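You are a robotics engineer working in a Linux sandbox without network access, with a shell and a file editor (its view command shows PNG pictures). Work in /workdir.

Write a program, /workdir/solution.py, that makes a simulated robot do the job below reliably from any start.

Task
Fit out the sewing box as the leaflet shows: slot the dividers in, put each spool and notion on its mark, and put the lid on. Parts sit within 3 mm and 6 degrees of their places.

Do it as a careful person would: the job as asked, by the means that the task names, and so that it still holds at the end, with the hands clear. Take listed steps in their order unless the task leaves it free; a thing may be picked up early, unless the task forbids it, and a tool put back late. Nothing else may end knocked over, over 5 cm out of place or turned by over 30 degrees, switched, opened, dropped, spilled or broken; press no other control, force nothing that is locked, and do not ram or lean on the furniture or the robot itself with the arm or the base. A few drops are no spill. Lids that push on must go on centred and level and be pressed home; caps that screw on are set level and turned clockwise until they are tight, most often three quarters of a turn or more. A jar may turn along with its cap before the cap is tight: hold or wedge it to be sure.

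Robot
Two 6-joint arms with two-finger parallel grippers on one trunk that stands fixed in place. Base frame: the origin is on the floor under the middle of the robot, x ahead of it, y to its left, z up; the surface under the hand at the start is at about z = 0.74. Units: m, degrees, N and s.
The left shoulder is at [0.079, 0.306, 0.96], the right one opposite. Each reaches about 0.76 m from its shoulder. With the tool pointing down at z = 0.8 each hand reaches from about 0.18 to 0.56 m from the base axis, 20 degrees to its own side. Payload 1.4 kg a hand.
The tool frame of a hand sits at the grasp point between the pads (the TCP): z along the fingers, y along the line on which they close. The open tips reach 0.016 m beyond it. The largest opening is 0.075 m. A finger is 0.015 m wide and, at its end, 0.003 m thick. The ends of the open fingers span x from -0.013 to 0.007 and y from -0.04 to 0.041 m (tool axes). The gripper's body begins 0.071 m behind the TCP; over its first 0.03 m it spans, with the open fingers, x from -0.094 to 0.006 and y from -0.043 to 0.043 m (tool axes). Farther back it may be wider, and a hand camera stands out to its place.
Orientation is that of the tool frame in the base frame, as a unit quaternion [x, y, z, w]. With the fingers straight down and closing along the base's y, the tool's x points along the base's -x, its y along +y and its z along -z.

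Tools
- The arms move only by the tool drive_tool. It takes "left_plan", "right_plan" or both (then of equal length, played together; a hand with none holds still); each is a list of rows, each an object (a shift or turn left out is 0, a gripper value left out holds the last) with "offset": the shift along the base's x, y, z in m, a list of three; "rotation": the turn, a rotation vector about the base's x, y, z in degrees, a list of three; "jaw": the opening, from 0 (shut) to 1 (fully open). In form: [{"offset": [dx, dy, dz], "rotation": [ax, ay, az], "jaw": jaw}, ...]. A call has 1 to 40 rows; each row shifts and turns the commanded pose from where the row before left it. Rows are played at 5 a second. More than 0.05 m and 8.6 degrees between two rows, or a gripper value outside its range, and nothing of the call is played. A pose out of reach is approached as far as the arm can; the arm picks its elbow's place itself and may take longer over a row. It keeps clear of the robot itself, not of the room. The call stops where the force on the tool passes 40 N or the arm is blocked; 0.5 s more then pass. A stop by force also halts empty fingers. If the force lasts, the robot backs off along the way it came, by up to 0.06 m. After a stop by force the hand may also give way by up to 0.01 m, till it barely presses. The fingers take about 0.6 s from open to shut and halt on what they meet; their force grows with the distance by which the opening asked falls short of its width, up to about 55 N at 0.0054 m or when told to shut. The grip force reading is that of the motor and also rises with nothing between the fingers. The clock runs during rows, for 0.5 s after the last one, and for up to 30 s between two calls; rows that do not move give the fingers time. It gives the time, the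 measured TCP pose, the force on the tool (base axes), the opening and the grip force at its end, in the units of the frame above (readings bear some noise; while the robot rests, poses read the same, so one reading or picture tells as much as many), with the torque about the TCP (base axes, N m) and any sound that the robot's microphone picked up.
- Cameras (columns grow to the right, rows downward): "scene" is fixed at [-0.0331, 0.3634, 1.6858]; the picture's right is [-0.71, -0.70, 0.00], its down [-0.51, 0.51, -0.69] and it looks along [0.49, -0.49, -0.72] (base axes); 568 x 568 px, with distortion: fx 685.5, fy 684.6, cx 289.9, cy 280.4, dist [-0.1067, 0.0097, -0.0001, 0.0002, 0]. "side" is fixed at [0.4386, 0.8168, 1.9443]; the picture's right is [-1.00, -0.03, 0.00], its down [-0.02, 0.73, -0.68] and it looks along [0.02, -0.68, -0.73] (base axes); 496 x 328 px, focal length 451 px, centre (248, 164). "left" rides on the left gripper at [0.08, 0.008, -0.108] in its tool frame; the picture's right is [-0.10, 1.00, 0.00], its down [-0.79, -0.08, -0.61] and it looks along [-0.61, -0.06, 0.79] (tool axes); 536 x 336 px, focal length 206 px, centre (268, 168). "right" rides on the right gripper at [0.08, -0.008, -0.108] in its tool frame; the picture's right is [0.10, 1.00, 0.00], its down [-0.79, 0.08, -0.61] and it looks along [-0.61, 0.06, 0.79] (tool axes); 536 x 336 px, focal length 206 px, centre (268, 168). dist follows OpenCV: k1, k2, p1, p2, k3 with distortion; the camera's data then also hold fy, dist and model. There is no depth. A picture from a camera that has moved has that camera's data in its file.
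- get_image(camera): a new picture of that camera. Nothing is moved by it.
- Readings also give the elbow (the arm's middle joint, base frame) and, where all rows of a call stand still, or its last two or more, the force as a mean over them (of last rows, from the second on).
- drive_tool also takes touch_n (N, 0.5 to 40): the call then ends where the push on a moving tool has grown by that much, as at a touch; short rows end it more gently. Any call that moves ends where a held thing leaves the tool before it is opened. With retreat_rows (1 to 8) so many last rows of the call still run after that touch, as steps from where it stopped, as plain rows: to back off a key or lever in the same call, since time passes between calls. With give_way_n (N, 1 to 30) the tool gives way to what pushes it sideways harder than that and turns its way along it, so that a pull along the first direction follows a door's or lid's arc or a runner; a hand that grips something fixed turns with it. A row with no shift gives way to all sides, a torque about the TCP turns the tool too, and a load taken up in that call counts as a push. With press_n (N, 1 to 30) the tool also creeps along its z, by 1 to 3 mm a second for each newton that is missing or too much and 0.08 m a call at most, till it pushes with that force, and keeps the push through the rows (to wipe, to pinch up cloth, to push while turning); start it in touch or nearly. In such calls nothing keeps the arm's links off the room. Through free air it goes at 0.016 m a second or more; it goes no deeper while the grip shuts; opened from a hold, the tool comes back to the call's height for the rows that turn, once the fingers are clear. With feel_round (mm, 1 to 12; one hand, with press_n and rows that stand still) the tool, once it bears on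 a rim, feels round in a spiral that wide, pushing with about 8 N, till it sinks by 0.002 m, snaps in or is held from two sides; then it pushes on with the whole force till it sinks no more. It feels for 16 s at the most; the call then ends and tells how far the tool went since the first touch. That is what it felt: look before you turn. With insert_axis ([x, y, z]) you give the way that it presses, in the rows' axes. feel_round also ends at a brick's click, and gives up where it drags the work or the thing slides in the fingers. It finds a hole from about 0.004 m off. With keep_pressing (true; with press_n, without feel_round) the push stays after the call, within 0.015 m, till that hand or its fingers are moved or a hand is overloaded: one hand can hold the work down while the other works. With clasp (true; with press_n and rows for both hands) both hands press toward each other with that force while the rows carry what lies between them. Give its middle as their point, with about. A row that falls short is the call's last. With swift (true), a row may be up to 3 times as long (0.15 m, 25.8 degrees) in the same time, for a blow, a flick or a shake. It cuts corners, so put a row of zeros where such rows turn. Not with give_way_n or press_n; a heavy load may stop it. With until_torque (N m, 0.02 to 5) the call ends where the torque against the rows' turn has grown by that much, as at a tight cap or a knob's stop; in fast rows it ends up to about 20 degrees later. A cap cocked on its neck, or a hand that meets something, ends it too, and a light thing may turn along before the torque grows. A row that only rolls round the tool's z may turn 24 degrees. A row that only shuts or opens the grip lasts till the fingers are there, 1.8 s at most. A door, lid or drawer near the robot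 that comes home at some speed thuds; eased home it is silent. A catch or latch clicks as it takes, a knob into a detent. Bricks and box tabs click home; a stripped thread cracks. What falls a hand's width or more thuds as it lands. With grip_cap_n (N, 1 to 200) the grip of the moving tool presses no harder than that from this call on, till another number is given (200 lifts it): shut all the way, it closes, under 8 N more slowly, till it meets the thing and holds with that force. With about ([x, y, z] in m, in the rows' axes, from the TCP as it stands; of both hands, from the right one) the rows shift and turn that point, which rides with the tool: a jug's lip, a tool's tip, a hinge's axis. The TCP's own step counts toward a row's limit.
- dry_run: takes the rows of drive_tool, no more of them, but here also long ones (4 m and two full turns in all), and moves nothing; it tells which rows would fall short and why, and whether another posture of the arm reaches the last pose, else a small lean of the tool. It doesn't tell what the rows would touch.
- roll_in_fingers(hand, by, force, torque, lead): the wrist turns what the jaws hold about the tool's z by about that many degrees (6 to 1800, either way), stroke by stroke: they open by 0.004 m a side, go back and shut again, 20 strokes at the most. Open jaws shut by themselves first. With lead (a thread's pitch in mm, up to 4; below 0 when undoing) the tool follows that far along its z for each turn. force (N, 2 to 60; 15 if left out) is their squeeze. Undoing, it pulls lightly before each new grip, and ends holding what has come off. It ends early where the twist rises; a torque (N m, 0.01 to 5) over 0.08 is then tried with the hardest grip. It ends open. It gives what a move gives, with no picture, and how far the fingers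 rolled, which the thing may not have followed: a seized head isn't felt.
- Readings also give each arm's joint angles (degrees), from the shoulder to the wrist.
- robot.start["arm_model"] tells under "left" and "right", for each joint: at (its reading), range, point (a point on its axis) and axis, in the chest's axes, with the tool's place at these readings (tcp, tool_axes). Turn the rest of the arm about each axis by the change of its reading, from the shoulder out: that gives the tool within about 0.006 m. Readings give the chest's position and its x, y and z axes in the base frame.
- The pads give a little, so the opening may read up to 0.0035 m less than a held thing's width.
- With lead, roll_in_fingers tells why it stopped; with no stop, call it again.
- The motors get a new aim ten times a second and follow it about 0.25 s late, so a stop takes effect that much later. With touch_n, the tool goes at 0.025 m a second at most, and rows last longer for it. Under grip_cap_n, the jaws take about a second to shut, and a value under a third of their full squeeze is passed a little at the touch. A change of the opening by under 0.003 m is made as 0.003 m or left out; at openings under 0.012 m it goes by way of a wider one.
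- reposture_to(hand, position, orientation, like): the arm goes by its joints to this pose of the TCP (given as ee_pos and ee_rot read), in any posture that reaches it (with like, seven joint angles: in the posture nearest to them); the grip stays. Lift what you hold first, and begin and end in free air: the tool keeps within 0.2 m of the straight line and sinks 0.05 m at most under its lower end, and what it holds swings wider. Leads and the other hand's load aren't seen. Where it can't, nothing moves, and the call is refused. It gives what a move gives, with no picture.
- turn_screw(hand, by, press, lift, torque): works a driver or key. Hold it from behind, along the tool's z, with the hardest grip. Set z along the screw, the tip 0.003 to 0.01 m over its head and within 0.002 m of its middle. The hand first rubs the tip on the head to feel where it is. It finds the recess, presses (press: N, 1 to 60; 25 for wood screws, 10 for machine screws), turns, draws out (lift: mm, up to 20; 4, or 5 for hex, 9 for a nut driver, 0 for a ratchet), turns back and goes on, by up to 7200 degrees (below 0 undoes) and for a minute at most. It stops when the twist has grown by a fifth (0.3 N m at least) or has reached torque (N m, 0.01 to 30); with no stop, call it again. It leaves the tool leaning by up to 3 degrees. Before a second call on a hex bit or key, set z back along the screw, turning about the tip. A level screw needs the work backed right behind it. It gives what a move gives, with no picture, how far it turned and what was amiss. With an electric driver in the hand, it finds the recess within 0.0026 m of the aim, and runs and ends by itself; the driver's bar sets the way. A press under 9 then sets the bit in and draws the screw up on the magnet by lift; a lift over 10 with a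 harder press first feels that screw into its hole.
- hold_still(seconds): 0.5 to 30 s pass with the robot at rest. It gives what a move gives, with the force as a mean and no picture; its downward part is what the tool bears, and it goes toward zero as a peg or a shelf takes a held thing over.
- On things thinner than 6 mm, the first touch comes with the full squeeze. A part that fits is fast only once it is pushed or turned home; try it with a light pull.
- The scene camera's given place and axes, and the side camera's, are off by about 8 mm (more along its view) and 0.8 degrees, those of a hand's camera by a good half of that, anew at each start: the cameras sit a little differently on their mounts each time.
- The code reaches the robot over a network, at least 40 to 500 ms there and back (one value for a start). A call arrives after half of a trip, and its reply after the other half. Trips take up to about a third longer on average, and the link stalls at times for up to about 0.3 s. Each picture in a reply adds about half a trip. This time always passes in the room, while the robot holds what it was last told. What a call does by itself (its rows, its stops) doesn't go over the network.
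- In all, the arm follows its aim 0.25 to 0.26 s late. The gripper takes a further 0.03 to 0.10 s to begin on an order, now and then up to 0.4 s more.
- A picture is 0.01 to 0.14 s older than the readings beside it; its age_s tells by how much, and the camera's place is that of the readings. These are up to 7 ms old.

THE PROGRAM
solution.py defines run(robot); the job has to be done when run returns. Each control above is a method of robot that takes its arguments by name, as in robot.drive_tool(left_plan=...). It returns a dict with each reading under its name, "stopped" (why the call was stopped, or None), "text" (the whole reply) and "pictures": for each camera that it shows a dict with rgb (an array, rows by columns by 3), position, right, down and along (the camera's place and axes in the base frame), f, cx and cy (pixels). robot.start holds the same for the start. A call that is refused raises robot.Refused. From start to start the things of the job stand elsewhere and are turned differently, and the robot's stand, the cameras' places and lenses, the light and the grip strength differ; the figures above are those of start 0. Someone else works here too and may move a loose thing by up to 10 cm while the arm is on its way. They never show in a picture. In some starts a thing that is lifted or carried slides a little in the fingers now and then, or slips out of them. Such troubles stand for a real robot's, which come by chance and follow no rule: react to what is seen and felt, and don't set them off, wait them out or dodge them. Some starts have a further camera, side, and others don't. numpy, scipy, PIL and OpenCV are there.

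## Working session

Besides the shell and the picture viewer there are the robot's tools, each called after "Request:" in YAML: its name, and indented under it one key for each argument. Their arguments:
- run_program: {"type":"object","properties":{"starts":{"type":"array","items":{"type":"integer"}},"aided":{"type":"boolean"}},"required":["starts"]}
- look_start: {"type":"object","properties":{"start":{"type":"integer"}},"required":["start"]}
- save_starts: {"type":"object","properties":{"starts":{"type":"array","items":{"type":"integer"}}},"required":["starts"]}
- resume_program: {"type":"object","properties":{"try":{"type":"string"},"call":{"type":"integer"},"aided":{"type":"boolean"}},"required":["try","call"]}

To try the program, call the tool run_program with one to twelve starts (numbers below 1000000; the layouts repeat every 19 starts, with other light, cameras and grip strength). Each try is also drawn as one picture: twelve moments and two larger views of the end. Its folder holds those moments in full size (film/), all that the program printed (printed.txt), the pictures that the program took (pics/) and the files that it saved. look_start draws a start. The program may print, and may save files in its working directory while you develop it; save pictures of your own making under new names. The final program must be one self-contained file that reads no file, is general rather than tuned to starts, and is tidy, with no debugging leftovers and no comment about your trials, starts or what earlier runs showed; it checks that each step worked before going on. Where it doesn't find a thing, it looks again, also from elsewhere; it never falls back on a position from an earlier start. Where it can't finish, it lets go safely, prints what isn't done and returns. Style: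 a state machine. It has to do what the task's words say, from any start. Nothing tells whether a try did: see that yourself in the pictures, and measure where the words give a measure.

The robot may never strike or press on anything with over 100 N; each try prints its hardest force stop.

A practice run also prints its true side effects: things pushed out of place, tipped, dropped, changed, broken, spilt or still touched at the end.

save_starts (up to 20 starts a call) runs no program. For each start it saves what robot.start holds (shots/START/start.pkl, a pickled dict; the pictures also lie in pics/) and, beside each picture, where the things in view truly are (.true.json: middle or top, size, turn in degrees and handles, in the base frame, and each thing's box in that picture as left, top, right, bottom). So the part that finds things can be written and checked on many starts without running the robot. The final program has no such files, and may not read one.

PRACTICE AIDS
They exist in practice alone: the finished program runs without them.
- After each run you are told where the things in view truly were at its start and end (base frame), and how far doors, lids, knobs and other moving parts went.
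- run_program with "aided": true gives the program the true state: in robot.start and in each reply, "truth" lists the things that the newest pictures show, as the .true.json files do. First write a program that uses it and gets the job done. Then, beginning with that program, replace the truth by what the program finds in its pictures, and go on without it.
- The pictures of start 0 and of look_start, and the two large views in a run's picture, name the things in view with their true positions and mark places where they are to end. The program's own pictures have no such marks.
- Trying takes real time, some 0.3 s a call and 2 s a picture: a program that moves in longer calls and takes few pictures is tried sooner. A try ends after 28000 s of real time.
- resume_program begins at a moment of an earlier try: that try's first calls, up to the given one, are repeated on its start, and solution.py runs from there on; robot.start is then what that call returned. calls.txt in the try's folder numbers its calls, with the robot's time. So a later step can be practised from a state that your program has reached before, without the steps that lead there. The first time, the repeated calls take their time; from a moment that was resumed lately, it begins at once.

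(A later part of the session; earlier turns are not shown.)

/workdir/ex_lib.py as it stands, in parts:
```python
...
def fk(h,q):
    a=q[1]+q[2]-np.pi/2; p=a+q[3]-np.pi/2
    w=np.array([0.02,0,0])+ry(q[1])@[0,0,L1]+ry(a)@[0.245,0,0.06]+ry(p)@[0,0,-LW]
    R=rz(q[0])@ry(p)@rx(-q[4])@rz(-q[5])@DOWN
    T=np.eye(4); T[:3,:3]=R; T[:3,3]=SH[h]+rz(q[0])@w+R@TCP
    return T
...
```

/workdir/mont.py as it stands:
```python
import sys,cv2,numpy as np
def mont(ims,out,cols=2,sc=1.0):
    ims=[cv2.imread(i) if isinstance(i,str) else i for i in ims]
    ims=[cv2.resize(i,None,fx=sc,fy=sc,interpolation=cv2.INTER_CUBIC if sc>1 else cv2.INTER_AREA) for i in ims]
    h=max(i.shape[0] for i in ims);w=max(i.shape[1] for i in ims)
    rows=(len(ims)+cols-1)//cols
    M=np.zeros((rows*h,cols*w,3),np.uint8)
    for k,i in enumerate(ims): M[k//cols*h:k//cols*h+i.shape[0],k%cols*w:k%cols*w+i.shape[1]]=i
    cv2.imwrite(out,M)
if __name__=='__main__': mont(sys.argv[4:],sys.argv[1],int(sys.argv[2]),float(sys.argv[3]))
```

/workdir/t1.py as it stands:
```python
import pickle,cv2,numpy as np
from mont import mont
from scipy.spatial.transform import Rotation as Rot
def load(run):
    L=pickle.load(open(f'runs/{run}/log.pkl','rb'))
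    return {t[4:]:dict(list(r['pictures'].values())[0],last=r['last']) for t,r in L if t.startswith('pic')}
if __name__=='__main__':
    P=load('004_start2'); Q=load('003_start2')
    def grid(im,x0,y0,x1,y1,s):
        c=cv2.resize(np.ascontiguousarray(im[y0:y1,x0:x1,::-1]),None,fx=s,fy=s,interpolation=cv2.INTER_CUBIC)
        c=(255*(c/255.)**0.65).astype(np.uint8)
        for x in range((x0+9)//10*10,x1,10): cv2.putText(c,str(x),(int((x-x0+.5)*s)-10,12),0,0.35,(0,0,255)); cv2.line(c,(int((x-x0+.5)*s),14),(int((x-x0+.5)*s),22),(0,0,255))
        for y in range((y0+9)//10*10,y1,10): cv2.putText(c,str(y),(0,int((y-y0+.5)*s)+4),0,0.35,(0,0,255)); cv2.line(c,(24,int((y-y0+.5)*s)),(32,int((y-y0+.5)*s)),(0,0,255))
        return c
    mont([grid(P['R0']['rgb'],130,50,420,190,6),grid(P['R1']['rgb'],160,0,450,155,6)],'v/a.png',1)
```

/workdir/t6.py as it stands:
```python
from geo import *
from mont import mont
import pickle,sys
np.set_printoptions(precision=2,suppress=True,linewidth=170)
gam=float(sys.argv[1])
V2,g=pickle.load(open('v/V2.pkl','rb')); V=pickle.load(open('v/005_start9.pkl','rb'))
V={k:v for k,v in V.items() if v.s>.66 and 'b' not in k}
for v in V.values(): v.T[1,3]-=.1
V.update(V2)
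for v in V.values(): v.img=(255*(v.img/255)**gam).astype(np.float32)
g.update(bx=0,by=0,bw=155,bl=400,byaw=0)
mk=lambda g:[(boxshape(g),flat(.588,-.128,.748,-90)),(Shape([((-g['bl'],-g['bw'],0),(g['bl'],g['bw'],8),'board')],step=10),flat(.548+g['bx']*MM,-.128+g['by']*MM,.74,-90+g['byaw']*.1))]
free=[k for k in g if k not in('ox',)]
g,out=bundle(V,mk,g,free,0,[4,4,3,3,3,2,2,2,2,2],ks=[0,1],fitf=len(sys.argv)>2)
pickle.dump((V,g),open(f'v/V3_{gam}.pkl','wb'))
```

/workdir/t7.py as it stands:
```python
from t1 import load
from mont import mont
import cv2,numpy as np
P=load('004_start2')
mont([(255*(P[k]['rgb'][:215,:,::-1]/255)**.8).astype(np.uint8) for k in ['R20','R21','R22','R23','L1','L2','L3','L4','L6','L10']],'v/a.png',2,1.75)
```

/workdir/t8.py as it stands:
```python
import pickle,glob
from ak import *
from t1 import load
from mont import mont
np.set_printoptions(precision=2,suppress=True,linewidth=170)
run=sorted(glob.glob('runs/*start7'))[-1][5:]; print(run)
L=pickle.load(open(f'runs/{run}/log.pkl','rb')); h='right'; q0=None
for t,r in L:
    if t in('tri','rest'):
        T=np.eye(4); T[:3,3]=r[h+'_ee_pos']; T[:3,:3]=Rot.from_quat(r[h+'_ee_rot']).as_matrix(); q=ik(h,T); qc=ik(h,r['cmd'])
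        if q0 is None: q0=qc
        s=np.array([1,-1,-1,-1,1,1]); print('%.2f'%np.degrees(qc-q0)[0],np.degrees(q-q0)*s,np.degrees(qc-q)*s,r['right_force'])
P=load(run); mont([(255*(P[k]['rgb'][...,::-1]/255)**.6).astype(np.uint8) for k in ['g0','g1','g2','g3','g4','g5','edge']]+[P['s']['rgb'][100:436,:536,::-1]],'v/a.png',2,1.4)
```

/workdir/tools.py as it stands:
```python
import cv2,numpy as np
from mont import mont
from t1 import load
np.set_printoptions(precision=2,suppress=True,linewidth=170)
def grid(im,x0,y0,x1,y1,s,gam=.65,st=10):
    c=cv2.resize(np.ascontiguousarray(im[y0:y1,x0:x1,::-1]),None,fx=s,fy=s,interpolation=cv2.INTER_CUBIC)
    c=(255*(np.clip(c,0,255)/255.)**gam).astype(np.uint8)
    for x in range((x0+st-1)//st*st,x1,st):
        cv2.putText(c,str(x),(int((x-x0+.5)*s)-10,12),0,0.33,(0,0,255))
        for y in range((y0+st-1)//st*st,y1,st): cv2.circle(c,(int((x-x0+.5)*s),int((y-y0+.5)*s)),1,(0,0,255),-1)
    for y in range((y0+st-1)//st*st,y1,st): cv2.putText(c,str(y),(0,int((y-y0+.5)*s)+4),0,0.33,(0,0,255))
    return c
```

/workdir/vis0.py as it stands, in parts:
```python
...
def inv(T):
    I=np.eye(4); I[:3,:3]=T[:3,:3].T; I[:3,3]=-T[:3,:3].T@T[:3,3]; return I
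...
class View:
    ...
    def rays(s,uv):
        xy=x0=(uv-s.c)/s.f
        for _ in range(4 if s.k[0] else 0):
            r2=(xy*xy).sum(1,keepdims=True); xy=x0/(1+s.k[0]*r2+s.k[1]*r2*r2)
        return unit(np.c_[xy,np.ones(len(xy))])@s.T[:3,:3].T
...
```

View /workdir/v/a.png

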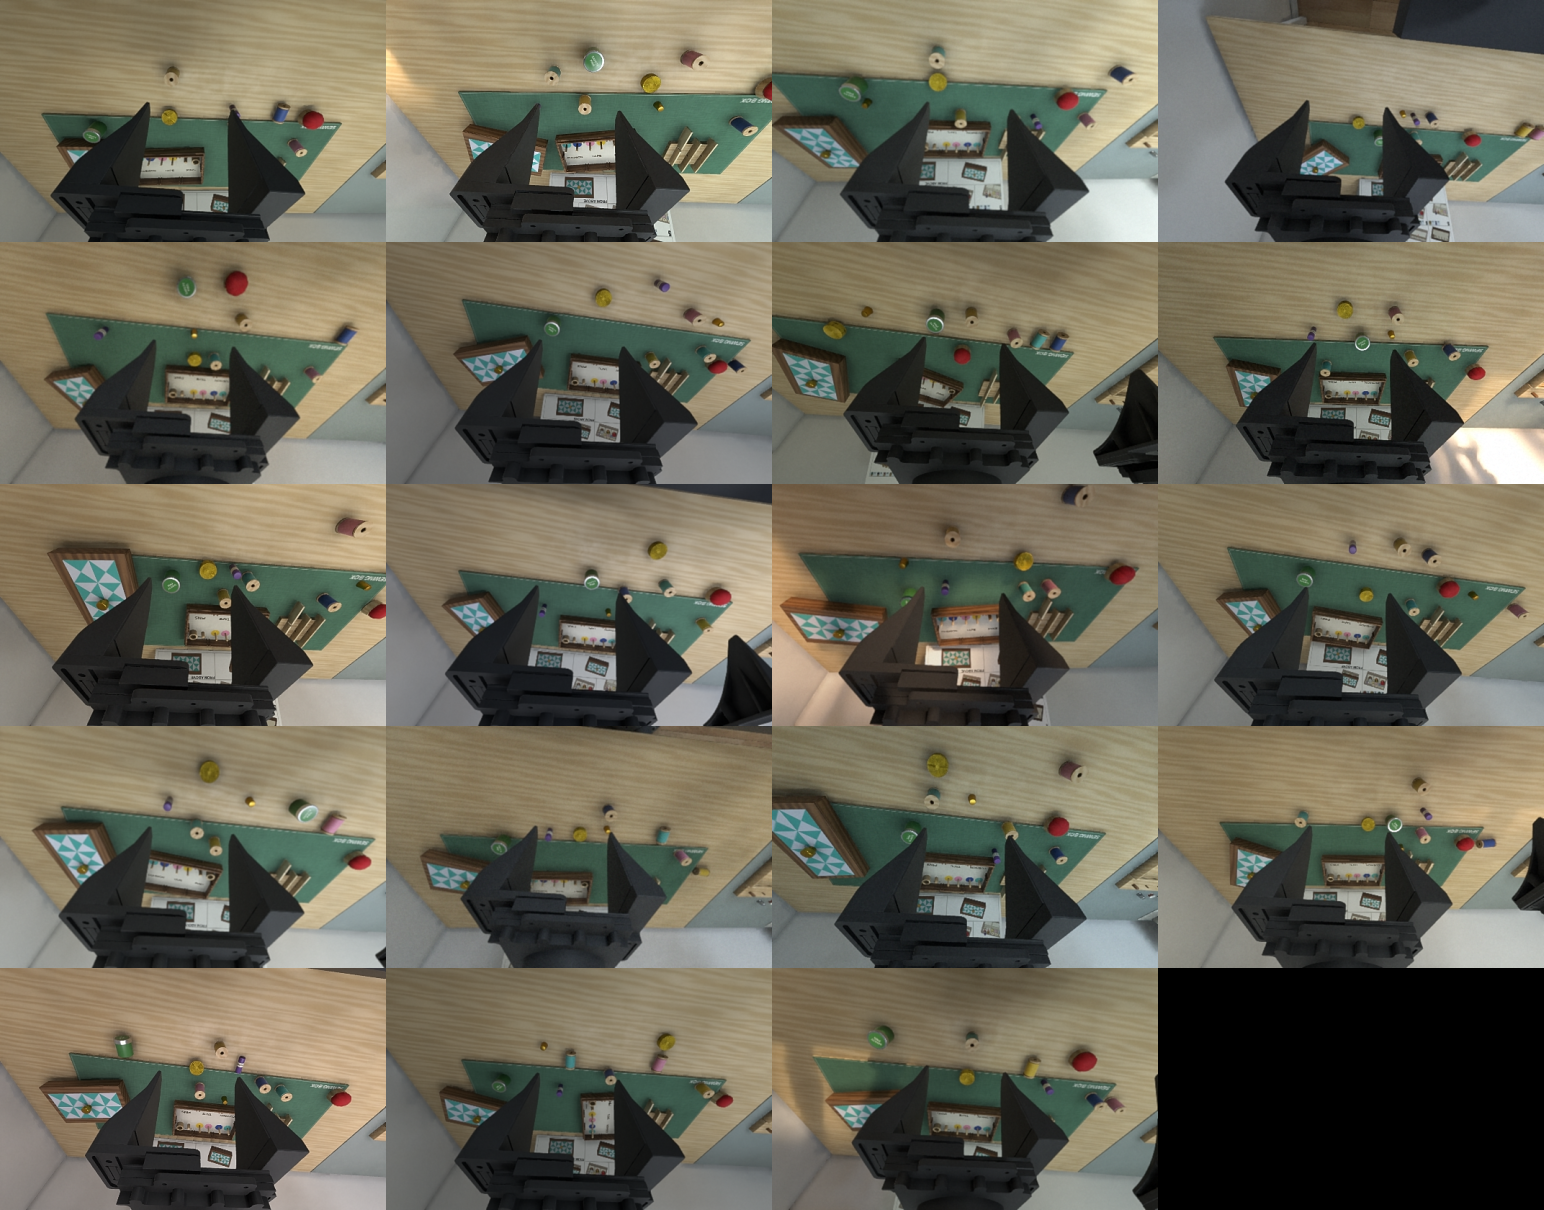

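```bash
cd /workdir; export OMP_NUM_THREADS=1; python -c "
from tools import *
import pickle,vis0
from scipy.spatial.transform import Rotation as Rot
for i in range(19):
    s=pickle.load(open(f'shots/{i}/start.pkl','rb')); o=[]
    for h in ('left','right'):
        T=np.eye(4); T[:3,3]=s[h+'_ee_pos']; T[:3,:3]=Rot.from_quat(s[h+'_ee_rot']).as_matrix(); p=s['pictures'][h]; v=vis0.View(p); M=vis0.inv(T)@v.T
        o+=[M[:3,3]*1e3,M[:3,2],p['f'],p['rgb'].shape[:2],p.get('dist')]
    print(i,*o)
print(p.keys()); print(s.keys())
"
```

```text
0 [  79.5     7.72 -107.88] [-0.61 -0.06  0.79] 206.4 (336, 536) None [  80.81   -9.41 -109.71] [-0.61  0.06  0.79] 206.4 (336, 536) None
1 [  79.95    7.44 -107.8 ] [-0.61 -0.06  0.79] 206.4 (336, 536) None [  80.87   -7.94 -109.41] [-0.61  0.06  0.79] 206.4 (336, 536) None
2 [  79.65    7.66 -107.77] [-0.61 -0.06  0.79] 206.4 (336, 536) None [  80.99   -8.42 -109.38] [-0.61  0.06  0.79] 206.4 (336, 536) None
3 [  79.98    7.76 -107.7 ] [-0.61 -0.06  0.79] 206.4 (336, 536) None [  79.43   -6.7  -109.8 ] [-0.61  0.06  0.79] 206.4 (336, 536) None
4 [  79.87    7.72 -107.9 ] [-0.61 -0.06  0.79] 206.4 (336, 536) None [  80.28   -9.2  -109.76] [-0.61  0.06  0.79] 206.4 (336, 536) None
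5 [  79.8     7.68 -107.73] [-0.61 -0.06  0.79] 206.4 (336, 536) None [  79.1    -7.34 -109.16] [-0.61  0.06  0.79] 206.4 (336, 536) None
6 [  79.37    7.14 -107.58] [-0.61 -0.06  0.79] 206.4 (336, 536) None [  80.67   -8.7  -109.56] [-0.61  0.06  0.79] 206.4 (336, 536) None
7 [  79.79    8.29 -107.78] [-0.61 -0.06  0.79] 206.4 (336, 536) None [  78.91   -6.6  -110.14] [-0.61  0.06  0.79] 206.4 (336, 536) None
8 [  80.27    7.75 -107.78] [-0.61 -0.06  0.79] 206.4 (336, 536) None [  80.4    -7.12 -109.47] [-0.61  0.06  0.79] 206.4 (336, 536) None
9 [  79.96    7.62 -107.64] [-0.61 -0.06  0.79] 206.4 (336, 536) None [  81.04   -8.5  -110.17] [-0.61  0.06  0.79] 206.4 (336, 536) None
10 [  79.92    8.11 -107.84] [-0.61 -0.06  0.79] 206.4 (336, 536) None [  79.26   -7.08 -109.44] [-0.61  0.06  0.79] 206.4 (336, 536) None
11 [  79.6     7.99 -107.31] [-0.61 -0.06  0.79] 206.4 (336, 536) None [  78.82   -7.64 -109.6 ] [-0.61  0.06  0.79] 206.4 (336, 536) None
12 [  79.98    7.26 -108.  ] [-0.61 -0.06  0.79] 206.4 (336, 536) None [  81.05   -7.9  -109.41] [-0.61  0.06  0.79] 206.4 (336, 536) None
13 [  79.04    7.25 -106.47] [-0.61 -0.06  0.79] 206.4 (336, 536) None [  78.89   -8.37 -107.59] [-0.61  0.06  0.79] 206.4 (336, 536) None
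14 [  79.99    7.9  -107.67] [-0.61 -0.06  0.79] 206.4 (336, 536) None [  80.55   -6.64 -109.9 ] [-0.61  0.06  0.79] 206.4 (336, 536) None
15 [  79.68    8.12 -107.64] [-0.61 -0.06  0.79] 206.4 (336, 536) None [  78.76   -8.48 -109.85] [-0.61  0.06  0.79] 206.4 (336, 536) None
16 [  79.46    7.52 -107.56] [-0.61 -0.06  0.79] 206.4 (336, 536) None [  79.64   -8.94 -110.43] [-0.61  0.06  0.79] 206.4 (336, 536) None
17 [  79.63    8.22 -107.76] [-0.61 -0.06  0.79] 206.4 (336, 536) None [  78.7    -8.82 -109.78] [-0.61  0.06  0.79] 206.4 (336, 536) None
18 [  80.      7.78 -107.86] [-0.61 -0.06  0.79] 206.4 (336, 536) None [  80.49   -6.86 -109.45] [-0.61  0.06  0.79] 206.4 (336, 536) None
dict_keys(['position', 'right', 'down', 'along', 'f', 'cx', 'cy', 'age_s', 'rgb'])
dict_keys(['stopped', 'text', 't', 'left_ee_pos', 'left_ee_rot', 'left_force', 'left_ft_torque', 'left_grip_width', 'left_grip_force', 'left_joint angles', 'left_elbow', 'right_ee_pos', 'right_ee_rot', 'right_force', 'right_ft_torque', 'right_grip_width', 'right_grip_force', 'right_joint angles', 'right_elbow', 'chest position', 'chest axes', 'pictures', 'arm_model'])
```

```bash
cd /workdir; df -h . | tail -1; ls runs/006_start7/pics | head -6; du -sh runs/006_start7/pics; mkdir -p src old; mv k0.py k1.py kin.py t2.py t3.py t4.py t5.py t6.py t7.py t8.py ex_common.py old/
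cat > src/s0_geom.py <<'E'
"""Fit out the sewing box: dividers, spools, notions and lid.

The two hand cameras are matched against solid models of the things.  One
Kalman filter holds the poses of the things together with the errors of the
arms and of the camera mounts, so every picture also refines the calibration.
Lengths are in millimetres and angles in radians unless a name says otherwise.
"""
import itertools

import cv2
import numpy as np
from scipy.linalg import block_diag
from scipy.spatial import ConvexHull
from scipy.spatial.transform import Rotation

DEG = np.pi / 180
TABLE = 740.0
UP = np.array([0.0, 0.0, 1.0])


# ---------------------------------------------------------------- geometry

def unit(v):
    return v / (np.linalg.norm(v, axis=-1, keepdims=True) + 1e-12)


def about(axis, angle):
    """Rotation matrix about the x (0), y (1) or z (2) axis."""
    i, j = (axis + 1) % 3, (axis + 2) % 3
    m = np.eye(3)
    m[i, i] = m[j, j] = np.cos(angle)
    m[j, i] = np.sin(angle)
    m[i, j] = -m[j, i]
    return m


def frame(place=(0, 0, 0), turn=None):
    pose = np.eye(4)
    pose[:3, 3] = place
    if turn is not None:
        pose[:3, :3] = turn
    return pose


def flat(x, y, z, yaw=0.0):
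    return frame((x, y, z), about(2, yaw))


def inverse(pose):
    return frame(-pose[:3, :3].T @ pose[:3, 3], pose[:3, :3].T)


def carry(pose, points):
    return points @ pose[:3, :3].T + pose[:3, 3]


def rotation(vector):
    return cv2.Rodrigues(np.asarray(vector, float))[0]


def rotvec(matrix):
    return Rotation.from_matrix(matrix).as_rotvec()


def nudge(step):
    """Pose of a small step: a shift and a rotation vector."""
    return frame(step[:3], rotation(step[3:]))


def shifted(pose, by):
    return frame(by) @ pose


def between(a, b, share):
    turn = rotation(share * rotvec(b[:3, :3] @ a[:3, :3].T))
    return frame(a[:3, 3] + share * (b[:3, 3] - a[:3, 3]), turn @ a[:3, :3])


def twists(pose):
    """Base-frame twists of the six small steps of a pose along its own axes."""
    axes = pose[:3, :3]
    swing = np.cross(pose[:3, 3], axes.T).T
    return np.block([[axes, swing], [np.zeros((3, 3)), axes]])


def yaw_of(pose):
    return np.arctan2(pose[1, 0], pose[0, 0])


def lean_of(pose):
    return np.arccos(np.clip(pose[2, 2], -1, 1))


def wrap(angle):
    return (angle + np.pi) % (2 * np.pi) - np.pi


def spread(shift, turn):
    """Covariance of a pose from its deviations in mm and in degrees."""
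    return np.diag(np.r_[np.ones(3) * shift, np.ones(3) * turn * DEG] ** 2)


# -------------------------------------------------------------- kinematics

DOWN = np.diag([-1.0, 1.0, -1.0])
UPPER_ARM = 264.0
FOREARM = np.array([245.0, 0.0, 60.0])
WRIST = 74.0
WRIST_TO_TCP = np.array([44.0, 0.0, 166.3])
JOINT_LOW = np.array([-100, -60, 33, -86, -82, -114]) * DEG
JOINT_HIGH = np.array([100, 100, 165, 86, 82, 114]) * DEG


def tool_pose(place, heading, tilt=0.0, roll=0.0):
    """Fingers down, turned to a heading; a positive tilt points them outward."""
    return frame(place, about(2, heading) @ about(1, -tilt) @ about(0, roll) @ DOWN)


def chain(shoulder, q):
    """The tool's pose, and a point on and the axis of each of the six joints."""
    swing = about(2, q[0])
    upper = swing @ about(1, q[1])
    fore = swing @ about(1, q[1] + q[2] - np.pi / 2)
    hand = swing @ about(1, q[1] + q[2] + q[3] - np.pi)
    rolled = hand @ about(0, -q[4])
    turn = rolled @ about(2, -q[5]) @ DOWN
    root = shoulder + 20 * swing[:, 0]
    elbow = root + UPPER_ARM * upper[:, 2]
    knuckle = elbow + fore @ FOREARM
    wrist = knuckle - WRIST * hand[:, 2]
    points = np.array([shoulder, root, elbow, knuckle, wrist, wrist])
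    axes = np.array([UP, swing[:, 1], swing[:, 1], swing[:, 1], -hand[:, 0], -rolled[:, 2]])
    return frame(wrist + turn @ WRIST_TO_TCP, turn), points, axes


def solve_joints(shoulder, pose):
    """Joint angles for a tool pose, or None where the arm is too short."""
    wrist = pose[:3, 3] - pose[:3, :3] @ WRIST_TO_TCP - shoulder
    swing = np.arctan2(wrist[1], wrist[0])
    m = about(2, -swing) @ pose[:3, :3] @ DOWN
    pitch = np.arctan2(m[0, 2], m[2, 2])
    out = np.hypot(wrist[0], wrist[1]) - 20 + WRIST * np.sin(pitch)
    up = wrist[2] + WRIST * np.cos(pitch)
    fore = np.linalg.norm(FOREARM)
    cosine = (out * out + up * up - UPPER_ARM ** 2 - fore ** 2) / (2 * UPPER_ARM * fore)
    if abs(cosine) > 1:
        return None
    bend = np.arccos(cosine)
    lift = np.arctan2(out, up) - np.arctan2(fore * np.sin(bend), UPPER_ARM + fore * cosine)
    elbow = bend + np.arctan2(FOREARM[2], FOREARM[0])
    return np.array([swing, lift, elbow, pitch - lift - elbow + np.pi,
                     np.arcsin(np.clip(m[1, 2], -1, 1)), -np.arctan2(m[1, 0], m[1, 1])])


E
cat > src/s1_solid.py <<'E'
# ------------------------------------------------------------------ solids

class Solid:
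    """A shape made of convex hulls and of cone sections along its z axis.

    A hull is (corners, paint); a cone is (x, y, z0, z1, r0, r1, paint).
    """

    def __init__(self, hulls=(), cones=(), step=4.0):
        self.step = step
        self.paints = np.array([PAINTS.index(part[-1]) for part in [*hulls, *cones]])
        self.cones = np.array([cone[:6] for cone in cones], float).reshape(-1, 6)
        faces, lines = [], []
        for corners, _ in hulls:
            planes, edges = self._faces_and_edges(np.array(corners, float))
            faces.append(planes)
            lines += [self._line(a, b, step) for a, b in edges]
        most = max(map(len, faces), default=1)
        padded = [planes[np.arange(most) % len(planes)] for planes in faces]
        self.planes = np.array(padded).reshape(-1, most, 4).transpose(1, 0, 2)
        for x, y, z0, z1, r0, r1 in self.cones:
            for z, r in ((z0, r0), (z1, r1)):
                a = np.linspace(0, 2 * np.pi, max(8, int(9 * r / step + 0.37)), endpoint=False)
                lines.append(np.c_[x + r * np.cos(a), y + r * np.sin(a), z + 0 * a,
                                   -np.sin(a), np.cos(a), 0 * a])
        self.edges = np.vstack(lines)
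        self.points = self.edges[:, :3]
        self.low, self.high = self.points.min(0), self.points.max(0)
        self.middle = (self.low + self.high) / 2
        self.radius = np.linalg.norm(self.points - self.middle, axis=1).max() + 3

    @staticmethod
    def _faces_and_edges(corners):
        planes = []
        for plane in ConvexHull(corners).equations:
            if all(plane[:3] @ other[:3] < 1 - 1e-6 for other in planes):
                planes.append(plane)
        planes = np.array(planes)
        on = abs(corners @ planes[:, :3].T + planes[:, 3]) < 1e-3
        pairs = itertools.combinations(range(len(corners)), 2)
        return planes, [(corners[i], corners[j]) for i, j in pairs if (on[i] & on[j]).sum() > 1]

    @staticmethod
    def _line(a, b, step):
        count = int(np.linalg.norm(b - a) / step + 0.6137)
        shares = (np.arange(count) + 0.5) / max(count, 1)
        return np.c_[a + np.outer(shares, b - a), np.tile(unit(b - a), (count, 1))]

    def outline(self, eye):
        """Points and directions of all edges, with the cones' contours from there."""
        lines = [self.edges]
        for x, y, z0, z1, r0, r1 in self.cones[self.cones[:, 3] - self.cones[:, 2] > 1]:
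            radius = r0 + (r1 - r0) * (eye[2] - z0) / (z1 - z0)
            half = np.arccos(np.clip(radius / (np.hypot(eye[0] - x, eye[1] - y) + 1e-9), -1, 1))
            for a in np.arctan2(eye[1] - y, eye[0] - x) + np.array([-half, half]):
                out = np.array([np.cos(a), np.sin(a), 0])
                lines.append(self._line(r0 * out + (x, y, z0), r1 * out + (x, y, z1),
                                        self.step / 1.5))
        lines = np.vstack(lines)
        return lines[:, :3], lines[:, 3:]

    def cast(self, eye, rays):
        """Depth, paint and normal where each ray first meets the shape."""
        count = self.planes.shape[1]
        x, y, z0, z1, r0, r1 = self.cones.T[:, :, None]
        dx, dy, dz = rays.T
        with np.errstate(all='ignore'):
            facing = self.planes[..., :3].astype(np.float32) @ rays.T.astype(np.float32)
            gap = (self.planes[..., :3] @ eye + self.planes[..., 3]).astype(np.float32)
            cross = -gap[..., None] / facing
            enter = np.where(facing < 0, cross, -np.inf)
            first = enter.max(0)
            through = (first > 0) & (first <= np.where(facing < 0, np.inf, cross).min(0))
            slope = (r1 - r0) / (z1 - z0)
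            ox, oy, radius = eye[0] - x, eye[1] - y, r0 + slope * (eye[2] - z0)
            a = dx * dx + dy * dy - (slope * dz) ** 2
            b = ox * dx + oy * dy - radius * slope * dz
            side = (-b - np.sqrt(b * b - a * (ox * ox + oy * oy - radius * radius))) / a
            height = eye[2] + side * dz
            side = np.where((side > 0) & (height >= z0) & (height <= z1), side, np.inf)
            cap = (np.where(dz < 0, z1, z0) - eye[2]) / dz
            inside = (ox + cap * dx) ** 2 + (oy + cap * dy) ** 2 <= np.where(dz < 0, r1, r0) ** 2
            cap = np.where((cap > 0) & inside, cap, np.inf)
        depths = np.vstack([np.where(through, first, np.inf), np.minimum(side, cap)])
        part, depth = depths.argmin(0), depths.min(0)
        normal = np.zeros_like(rays)
        k = np.flatnonzero(np.isfinite(depth) & (part < count))
        normal[k] = self.planes[enter[:, part[k], k].argmax(0), part[k], :3]
        k = np.flatnonzero(np.isfinite(depth) & (part >= count))
        j = part[k] - count
        outward = unit(eye[:2] + rays[k, :2] * depth[k, None] - self.cones[j, :2])
        normal[k] = np.where((cap[j, k] <= side[j, k])[:, None], -np.sign(dz[k, None]) * UP,
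                             unit(np.c_[outward, -slope[j]]))
        return depth, self.paints[part], normal

    def distance(self, points):
        """A lower bound of each point's distance from the shape; negative inside."""
        hulls = (self.planes[..., :3] @ points.T + self.planes[..., 3:]).max(0)
        x, y, z0, z1, r0, r1 = self.cones.T[:, :, None]
        px, py, pz = points.T
        radius = r0 + (r1 - r0) * np.clip((pz - z0) / (z1 - z0), 0, 1)
        cones = np.maximum(np.hypot(px - x, py - y) - radius, np.maximum(z0 - pz, pz - z1))
        return np.vstack([hulls, cones]).min(0)


def gap_between(a, pose_a, b, pose_b, most=25.0):
    """Clearance between two placed solids, counted up to `most`."""
    if np.linalg.norm(carry(pose_a, a.middle) - carry(pose_b, b.middle)) > a.radius + b.radius + most:
        return most
    relative = inverse(pose_a) @ pose_b
    for solid, points in ((a, carry(relative, b.points)), (b, carry(inverse(relative), a.points))):
        points = points[((points > solid.low - most) & (points < solid.high + most)).all(1)]
        if len(points):
            most = min(most, max(solid.distance(points).min(), 0.0))
    return most


def block(xs, ys, zs, paint):
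    return list(itertools.product(xs, ys, zs)), paint


def turned(profile, x=0.0, y=0.0):
    """Cone sections from rows of (z0, z1, r0, r1, paint)."""
    return [(x, y, *row) for row in profile]


E

```

```text
/dev/vda        252G  2.2G   79G   3% /
000_left.json
000_left.png
000_right.json
000_right.png
000_scene.json
000_scene.png
5.1M	runs/006_start7/pics
```

```bash
cd /workdir; export OMP_NUM_THREADS=1; python -c "
from tools import *
P=load('004_start2')
c=[grid(P['R23']['rgb'],210,0,330,120,4,.75),grid(P['R20']['rgb'],205,125,325,245,4,.75),grid(P['R20']['rgb'],416,110,536,230,4,.75),grid(P['L2']['rgb'],195,0,315,120,4,.75),grid(P['L4']['rgb'],25,0,145,120,4,.75),grid(P['L6']['rgb'],0,30,120,150,4,.75),grid(P['R23']['rgb'],0,45,120,165,4,.75),grid(P['R20']['rgb'],416,200,536,320,4,.75),grid(P['R20']['rgb'],0,216,120,336,4,.75)]
mont(c,'v/a.png',3)
"
```

```text
(no output)
```

View /workdir/v/a.png

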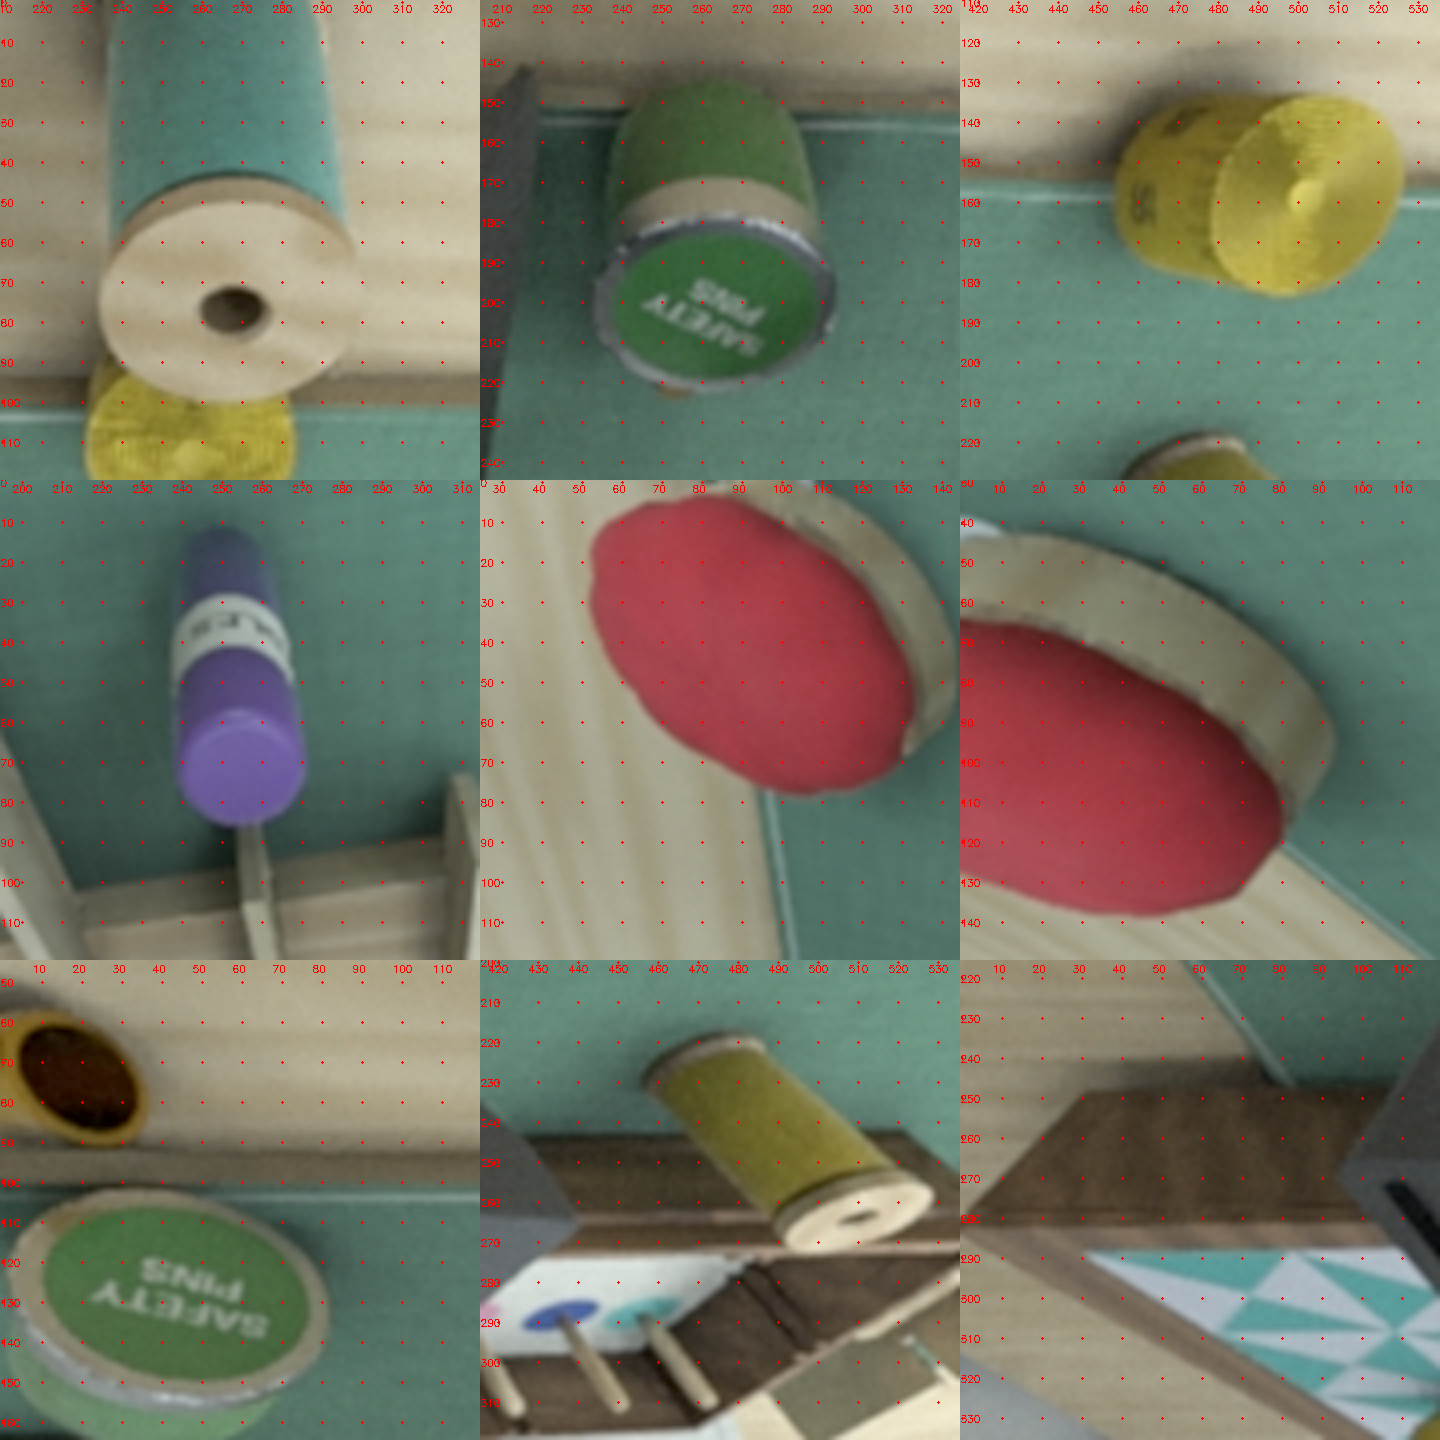

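```bash
cd /workdir; export OMP_NUM_THREADS=1; python - <<'E'
from tools import *
import vis0
from scipy.spatial.transform import Rotation as Rot
np.set_printoptions(precision=4)
for h in ('left','right'):
    Ms=[]
    for run in ('005_start9','005_start2'):
        for k,p in load(run).items():
            if k[0]!=h[0]: continue
            s=p['last']; T=np.eye(4); T[:3,3]=s[h+'_ee_pos']; T[:3,:3]=Rot.from_quat(s[h+'_ee_rot']).as_matrix(); Ms.append(vis0.inv(T)@vis0.View(p).T)
    Ms=np.array(Ms); print(h,np.median(Ms[:,:3,3],0)*1e3,Ms[:,:3,3].std(0)*1e3,Rot.from_matrix(Ms[:,:3,:3]).mean().as_matrix().T)
# finger points by opening stereo (right camera, start 2)
M=np.eye(4); M[:3,3]=[80,-7.8,-107.8]; M[:3,:3]=Rot.from_matrix(Ms[:,:3,:3]).mean().as_matrix()
def ray(u,v): return M[:3,:3]@np.array([(u-267.5)/206.4,(v-167.5)/206.4,1])
np.set_printoptions(precision=1)
for n,a,b,s in [('tipR',(276,146.3),(332.5,151.5),1),('tipL',(275,146),(215.5,141),-1),('outbase',(341.7,259),(440,265),1),('inbase',(290,258),(391,263.5),1),('knee',(337,242),(428,247),1),('kneeL',(222,232),(126,222),-1),('baseL',(212.5,274),(94,268),-1),('rack',(303,273),(190,265),-1),('rack2',(302,297),(183,291),-1),('bend',(288,174),(352,176),1)]:
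    A=np.c_[ray(*a),-ray(*b)]; t=np.linalg.lstsq(A,np.array([0,-s*37.5,0]),rcond=None)[0]; print(n,M[:3,3]+t[0]*ray(*a),A@t+[0,s*37.5,0])
E
```

```text
left [  79.7247    7.6537 -107.6903] [0.2251 0.2166 0.1673] [[-0.098   0.9952  0.0004]
 [-0.7869 -0.0773 -0.6122]
 [-0.6092 -0.0603  0.7907]]
right [  79.9852   -8.0941 -109.9836] [0.4611 0.8306 0.3414] [[ 0.0972  0.9953  0.0007]
 [-0.787   0.0773 -0.6121]
 [-0.6092  0.059   0.7908]]
tipR [9.9 4.5 6.3] [0.3 0.  0.2]
tipL [11.2  3.6  4.5] [-0. -0. -0.]
outbase [ 11.1  25.9 -69. ] [0.1 0.  0.2]
inbase [ 10.5   7.  -69.3] [0.  0.  0.1]
knee [ 10.5  26.3 -61.8] [-0.   0.  -0.1]
kneeL [  7.8 -19.  -58.4] [-0.9 -0.1 -1.4]
baseL [  9.1 -19.1 -75.4] [-0.1 -0.  -0.1]
rack [ 11.   10.9 -74.6] [-0.3 -0.  -0.7]
rack2 [  8.1  10.3 -80.9] [-0.1 -0.  -0.3]
bend [  6.6  11.  -17.1] [-1.3  0.1 -1.1]
```

```bash
cd /workdir; export OMP_NUM_THREADS=1; python - <<'E'
from tools import *
import vis0,ak
from scipy.spatial.transform import Rotation as Rot
for run in ('005_start9','005_start2'):
  for k,p in list(load(run).items())[::3]:
    h='left' if k[0]=='l' else 'right'
    s=p['last']; T=np.eye(4); T[:3,3]=s[h+'_ee_pos']; T[:3,:3]=Rot.from_quat(s[h+'_ee_rot']).as_matrix(); M=vis0.inv(T)@vis0.View(p).T
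    j=np.array(s[h+'_joint angles'])[[0,1,3,4,5,6]]; j[4]-=90
    if h=='left': j*=[-1,1,1,1,-1,-1]
    F=ak.fk(h,np.radians(j)); M2=vis0.inv(F)@vis0.View(p).T
    print(k,M[:3,3]*1e3,M2[:3,3]*1e3,'base',(vis0.View(p).T[:3,3]-(T@[.08,.008*(1 if h=='left' else -1),-.108,1])[:3])*1e3,j)
E
```

```text
r0 [  79.6    -8.59 -110.37] [  79.37   -8.56 -110.39] base [-0.7  -0.79  2.24] [ 23.1   4.  113.   48.7   3.8  65.3]
r3 [  79.96   -6.8  -110.26] [  80.04   -6.93 -110.7 ] base [-1.48 -0.62  1.99] [  5.1  -2.5 117.5  52.4 -26.  -64. ]
r5b1 [  80.18   -7.81 -110.38] [  80.18   -7.96 -110.65] base [-1.15 -0.55  2.02] [  2.9  -3.6 124.1  35.6 -13.1 -37.1]
r7 [  80.97   -7.23 -109.96] [  80.97   -7.2  -110.  ] base [-1.35 -0.69  1.76] [ 45.6  25.4  92.5  55.3   9.8 -31.5]
r10 [  80.19   -6.44 -110.04] [  80.     -6.82 -110.13] base [-1.51 -0.79  1.93] [ 17.8  43.   63.6  69.5 -17.  -71.3]
r13 [  80.02   -7.93 -110.83] [  80.03   -8.18 -110.58] base [-1.35 -0.54  2.42] [ 30.7 -15.5 127.5  38.    3.4 -12.7]
r15b1 [  79.06   -9.39 -109.93] [  79.14   -9.1  -110.19] base [-0.61 -1.29  2.13] [30.  23.4 88.8 59.5 17.4 64.4]
r17 [  80.55   -9.24 -110.51] [  80.87   -9.11 -110.18] base [-0.84 -1.05  2.51] [15.2 32.4 79.6 59.1  8.3  6.5]
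r20 [  80.31   -8.54 -110.4 ] [  80.58   -8.59 -110.47] base [-0.6  -0.53  2.34] [21.9 19.  90.4 67.1 -3.7 49.7]
r23 [  78.98   -9.23 -110.  ] [  79.32   -9.41 -109.86] base [-0.53 -1.    2.3 ] [32.1 22.5 87.8 64.3 21.6 67.9]
l0 [  79.55    7.77 -107.61] [  79.84    7.69 -107.65] base [-0.   -0.63 -0.1 ] [-28.4  29.3  97.1  23.3  17.8  39.1]
l3 [  79.44    7.16 -107.52] [  79.67    7.25 -107.4 ] base [-0.13 -1.09 -0.2 ] [-14.9  12.4 119.2  15.2  12.8  32.4]
l5b1 [  79.66    7.67 -107.42] [  79.53    7.15 -107.58] base [ 0.34 -0.57 -0.33] [-39.   52.9  57.5  41.3  -1.9 -11.8]
l7 [  79.78    7.94 -107.62] [  79.58    7.98 -107.74] base [-0.11 -0.27 -0.33] [-26.1  41.1  61.8  79.9  11.6  66.4]
l10 [  79.15    7.96 -107.66] [  79.31    7.52 -107.57] base [ 0.54 -0.71 -0.21] [-29.6  45.4  49.2  74.8  -1.9  22.8]
l13 [  79.58    7.88 -107.6 ] [  79.45    7.8  -107.57] base [ 0.12 -0.47 -0.33] [-46.   49.   55.3  65.1  -0.6  19.3]
l15b1 [  79.78    7.7  -107.52] [  79.69    7.76 -107.52] base [ 0.15 -0.53 -0.23] [-47.    4.  124.2  17.5   0.8 -12.3]
l17 [  80.16    7.61 -107.72] [  79.96    7.28 -107.88] base [ 0.27 -0.31 -0.29] [-50.8  53.7  47.7  77.2 -27.5 -95.1]
l20 [  79.78    7.46 -107.52] [  79.78    7.45 -107.29] base [ 0.01 -0.71 -0.26] [-14.2  18.5 102.1  33.7  15.   17.4]
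l23 [  80.21    7.65 -107.68] [  80.24    7.5  -107.97] base [ 0.09 -0.32 -0.4 ] [-38.   11.4 110.5  43.  -27.  -52.4]
r0 [  79.8    -8.48 -109.81] [  79.78   -8.67 -109.69] base [-0.62 -0.55  1.69] [  3.7  -0.8 117.9  48.3  -0.9  46.5]
r3 [  79.8    -6.72 -109.79] [  79.7    -6.9  -109.62] base [-1.45 -0.24  1.65] [-15.7   2.6 112.   63.5 -28.5 -87.3]
r5b1 [  80.52   -7.63 -109.57] [  80.23   -7.59 -109.83] base [-1.19 -0.45  1.14] [-17.8   1.  119.   42.1 -21.  -57.2]
r7 [  79.49   -8.59 -109.86] [  79.76   -8.88 -109.78] base [-0.54 -0.5   1.87] [  9.4 -11.6 132.2  36.4  10.7  29.4]
r10 [  80.9    -7.36 -109.6 ] [  80.57   -7.32 -109.87] base [-1.14 -0.78  1.37] [ 31.1   4.1 122.4  42.6   2.9 -44. ]
r13 [  79.83   -7.82 -109.88] [  79.82   -7.9  -109.91] base [-0.87 -0.14  1.67] [  5.8 -23.1 132.4  41.7  -8.9 -34.1]
r15b1 [  79.95   -8.08 -109.95] [  79.64   -8.69 -110.26] base [-0.88 -0.03  1.75] [44.8 42.  63.7 53.9 20.9 29.8]
r17 [  80.28   -8.18 -109.86] [  80.4    -8.1  -109.82] base [-0.92 -0.25  1.63] [40.1 33.5 82.4 46.2 15.1 18.4]
r20 [  80.17   -8.06 -109.93] [  80.41   -8.44 -109.68] base [-0.68 -0.18  1.8 ] [ 34.4  16.2 103.   45.7   4.6  43.7]
r23 [  80.83   -8.85 -109.49] [  80.8    -8.75 -109.66] base [-1.16 -0.5   1.43] [ 5.6 14.7 97.3 66.2 -4.9 33.1]
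l0 [  79.91    7.41 -107.64] [  80.08    7.44 -107.45] base [ 0.01 -0.59 -0.37] [-44.   51.9  39.6  72.  -13.2 -21.4]
l3 [  79.79    7.96 -107.62] [  79.43    7.69 -107.71] base [ 0.11 -0.37 -0.2 ] [-39.1  41.   78.6  27.4  12.2  29.8]
l5b1 [  79.61    7.6  -107.66] [  79.73    8.06 -107.64] base [ 0.12 -0.63 -0.1 ] [-46.9  42.5  76.6  29.3  -6.1  -3.4]
l7 [  79.33    7.64 -107.73] [  79.3     8.12 -107.28] base [ 0.12 -0.79  0.15] [-30.9  23.9  99.1  32.8  19.3  18.7]
l10 [  79.92    7.53 -107.92] [  80.07    7.47 -107.55] base [ 0.29 -0.38 -0.04] [-45.6  46.9  48.2  79.3  -7.4 -71.2]
l13 [  79.88    7.77 -107.43] [  79.86    7.97 -107.46] base [-0.06 -0.5  -0.38] [-42.1   2.  125.7  23.3  17.3  12.7]
l15b1 [  79.97    7.4  -107.8 ] [  79.98    7.57 -107.8 ] base [ 0.31 -0.51 -0.2 ] [-49.4  27.5  88.5  55.6 -29.8 -65.2]
l17 [  80.03    7.33 -107.63] [  79.87    7.77 -107.69] base [-0.02 -0.73 -0.21] [-23.4  31.7  94.3  20.3   3.1 -11.3]
l20 [  79.46    8.   -107.69] [  79.81    7.74 -107.43] base [ 0.21 -0.57 -0.15] [-37.4  35.9  67.5  62.8   7.9  31.2]
l23 [  79.85    7.7  -107.96] [  79.71    7.55 -107.96] base [-0.13 -0.31  0.06] [-45.8   4.4 113.9  28.6   3.5  -0.3]
```

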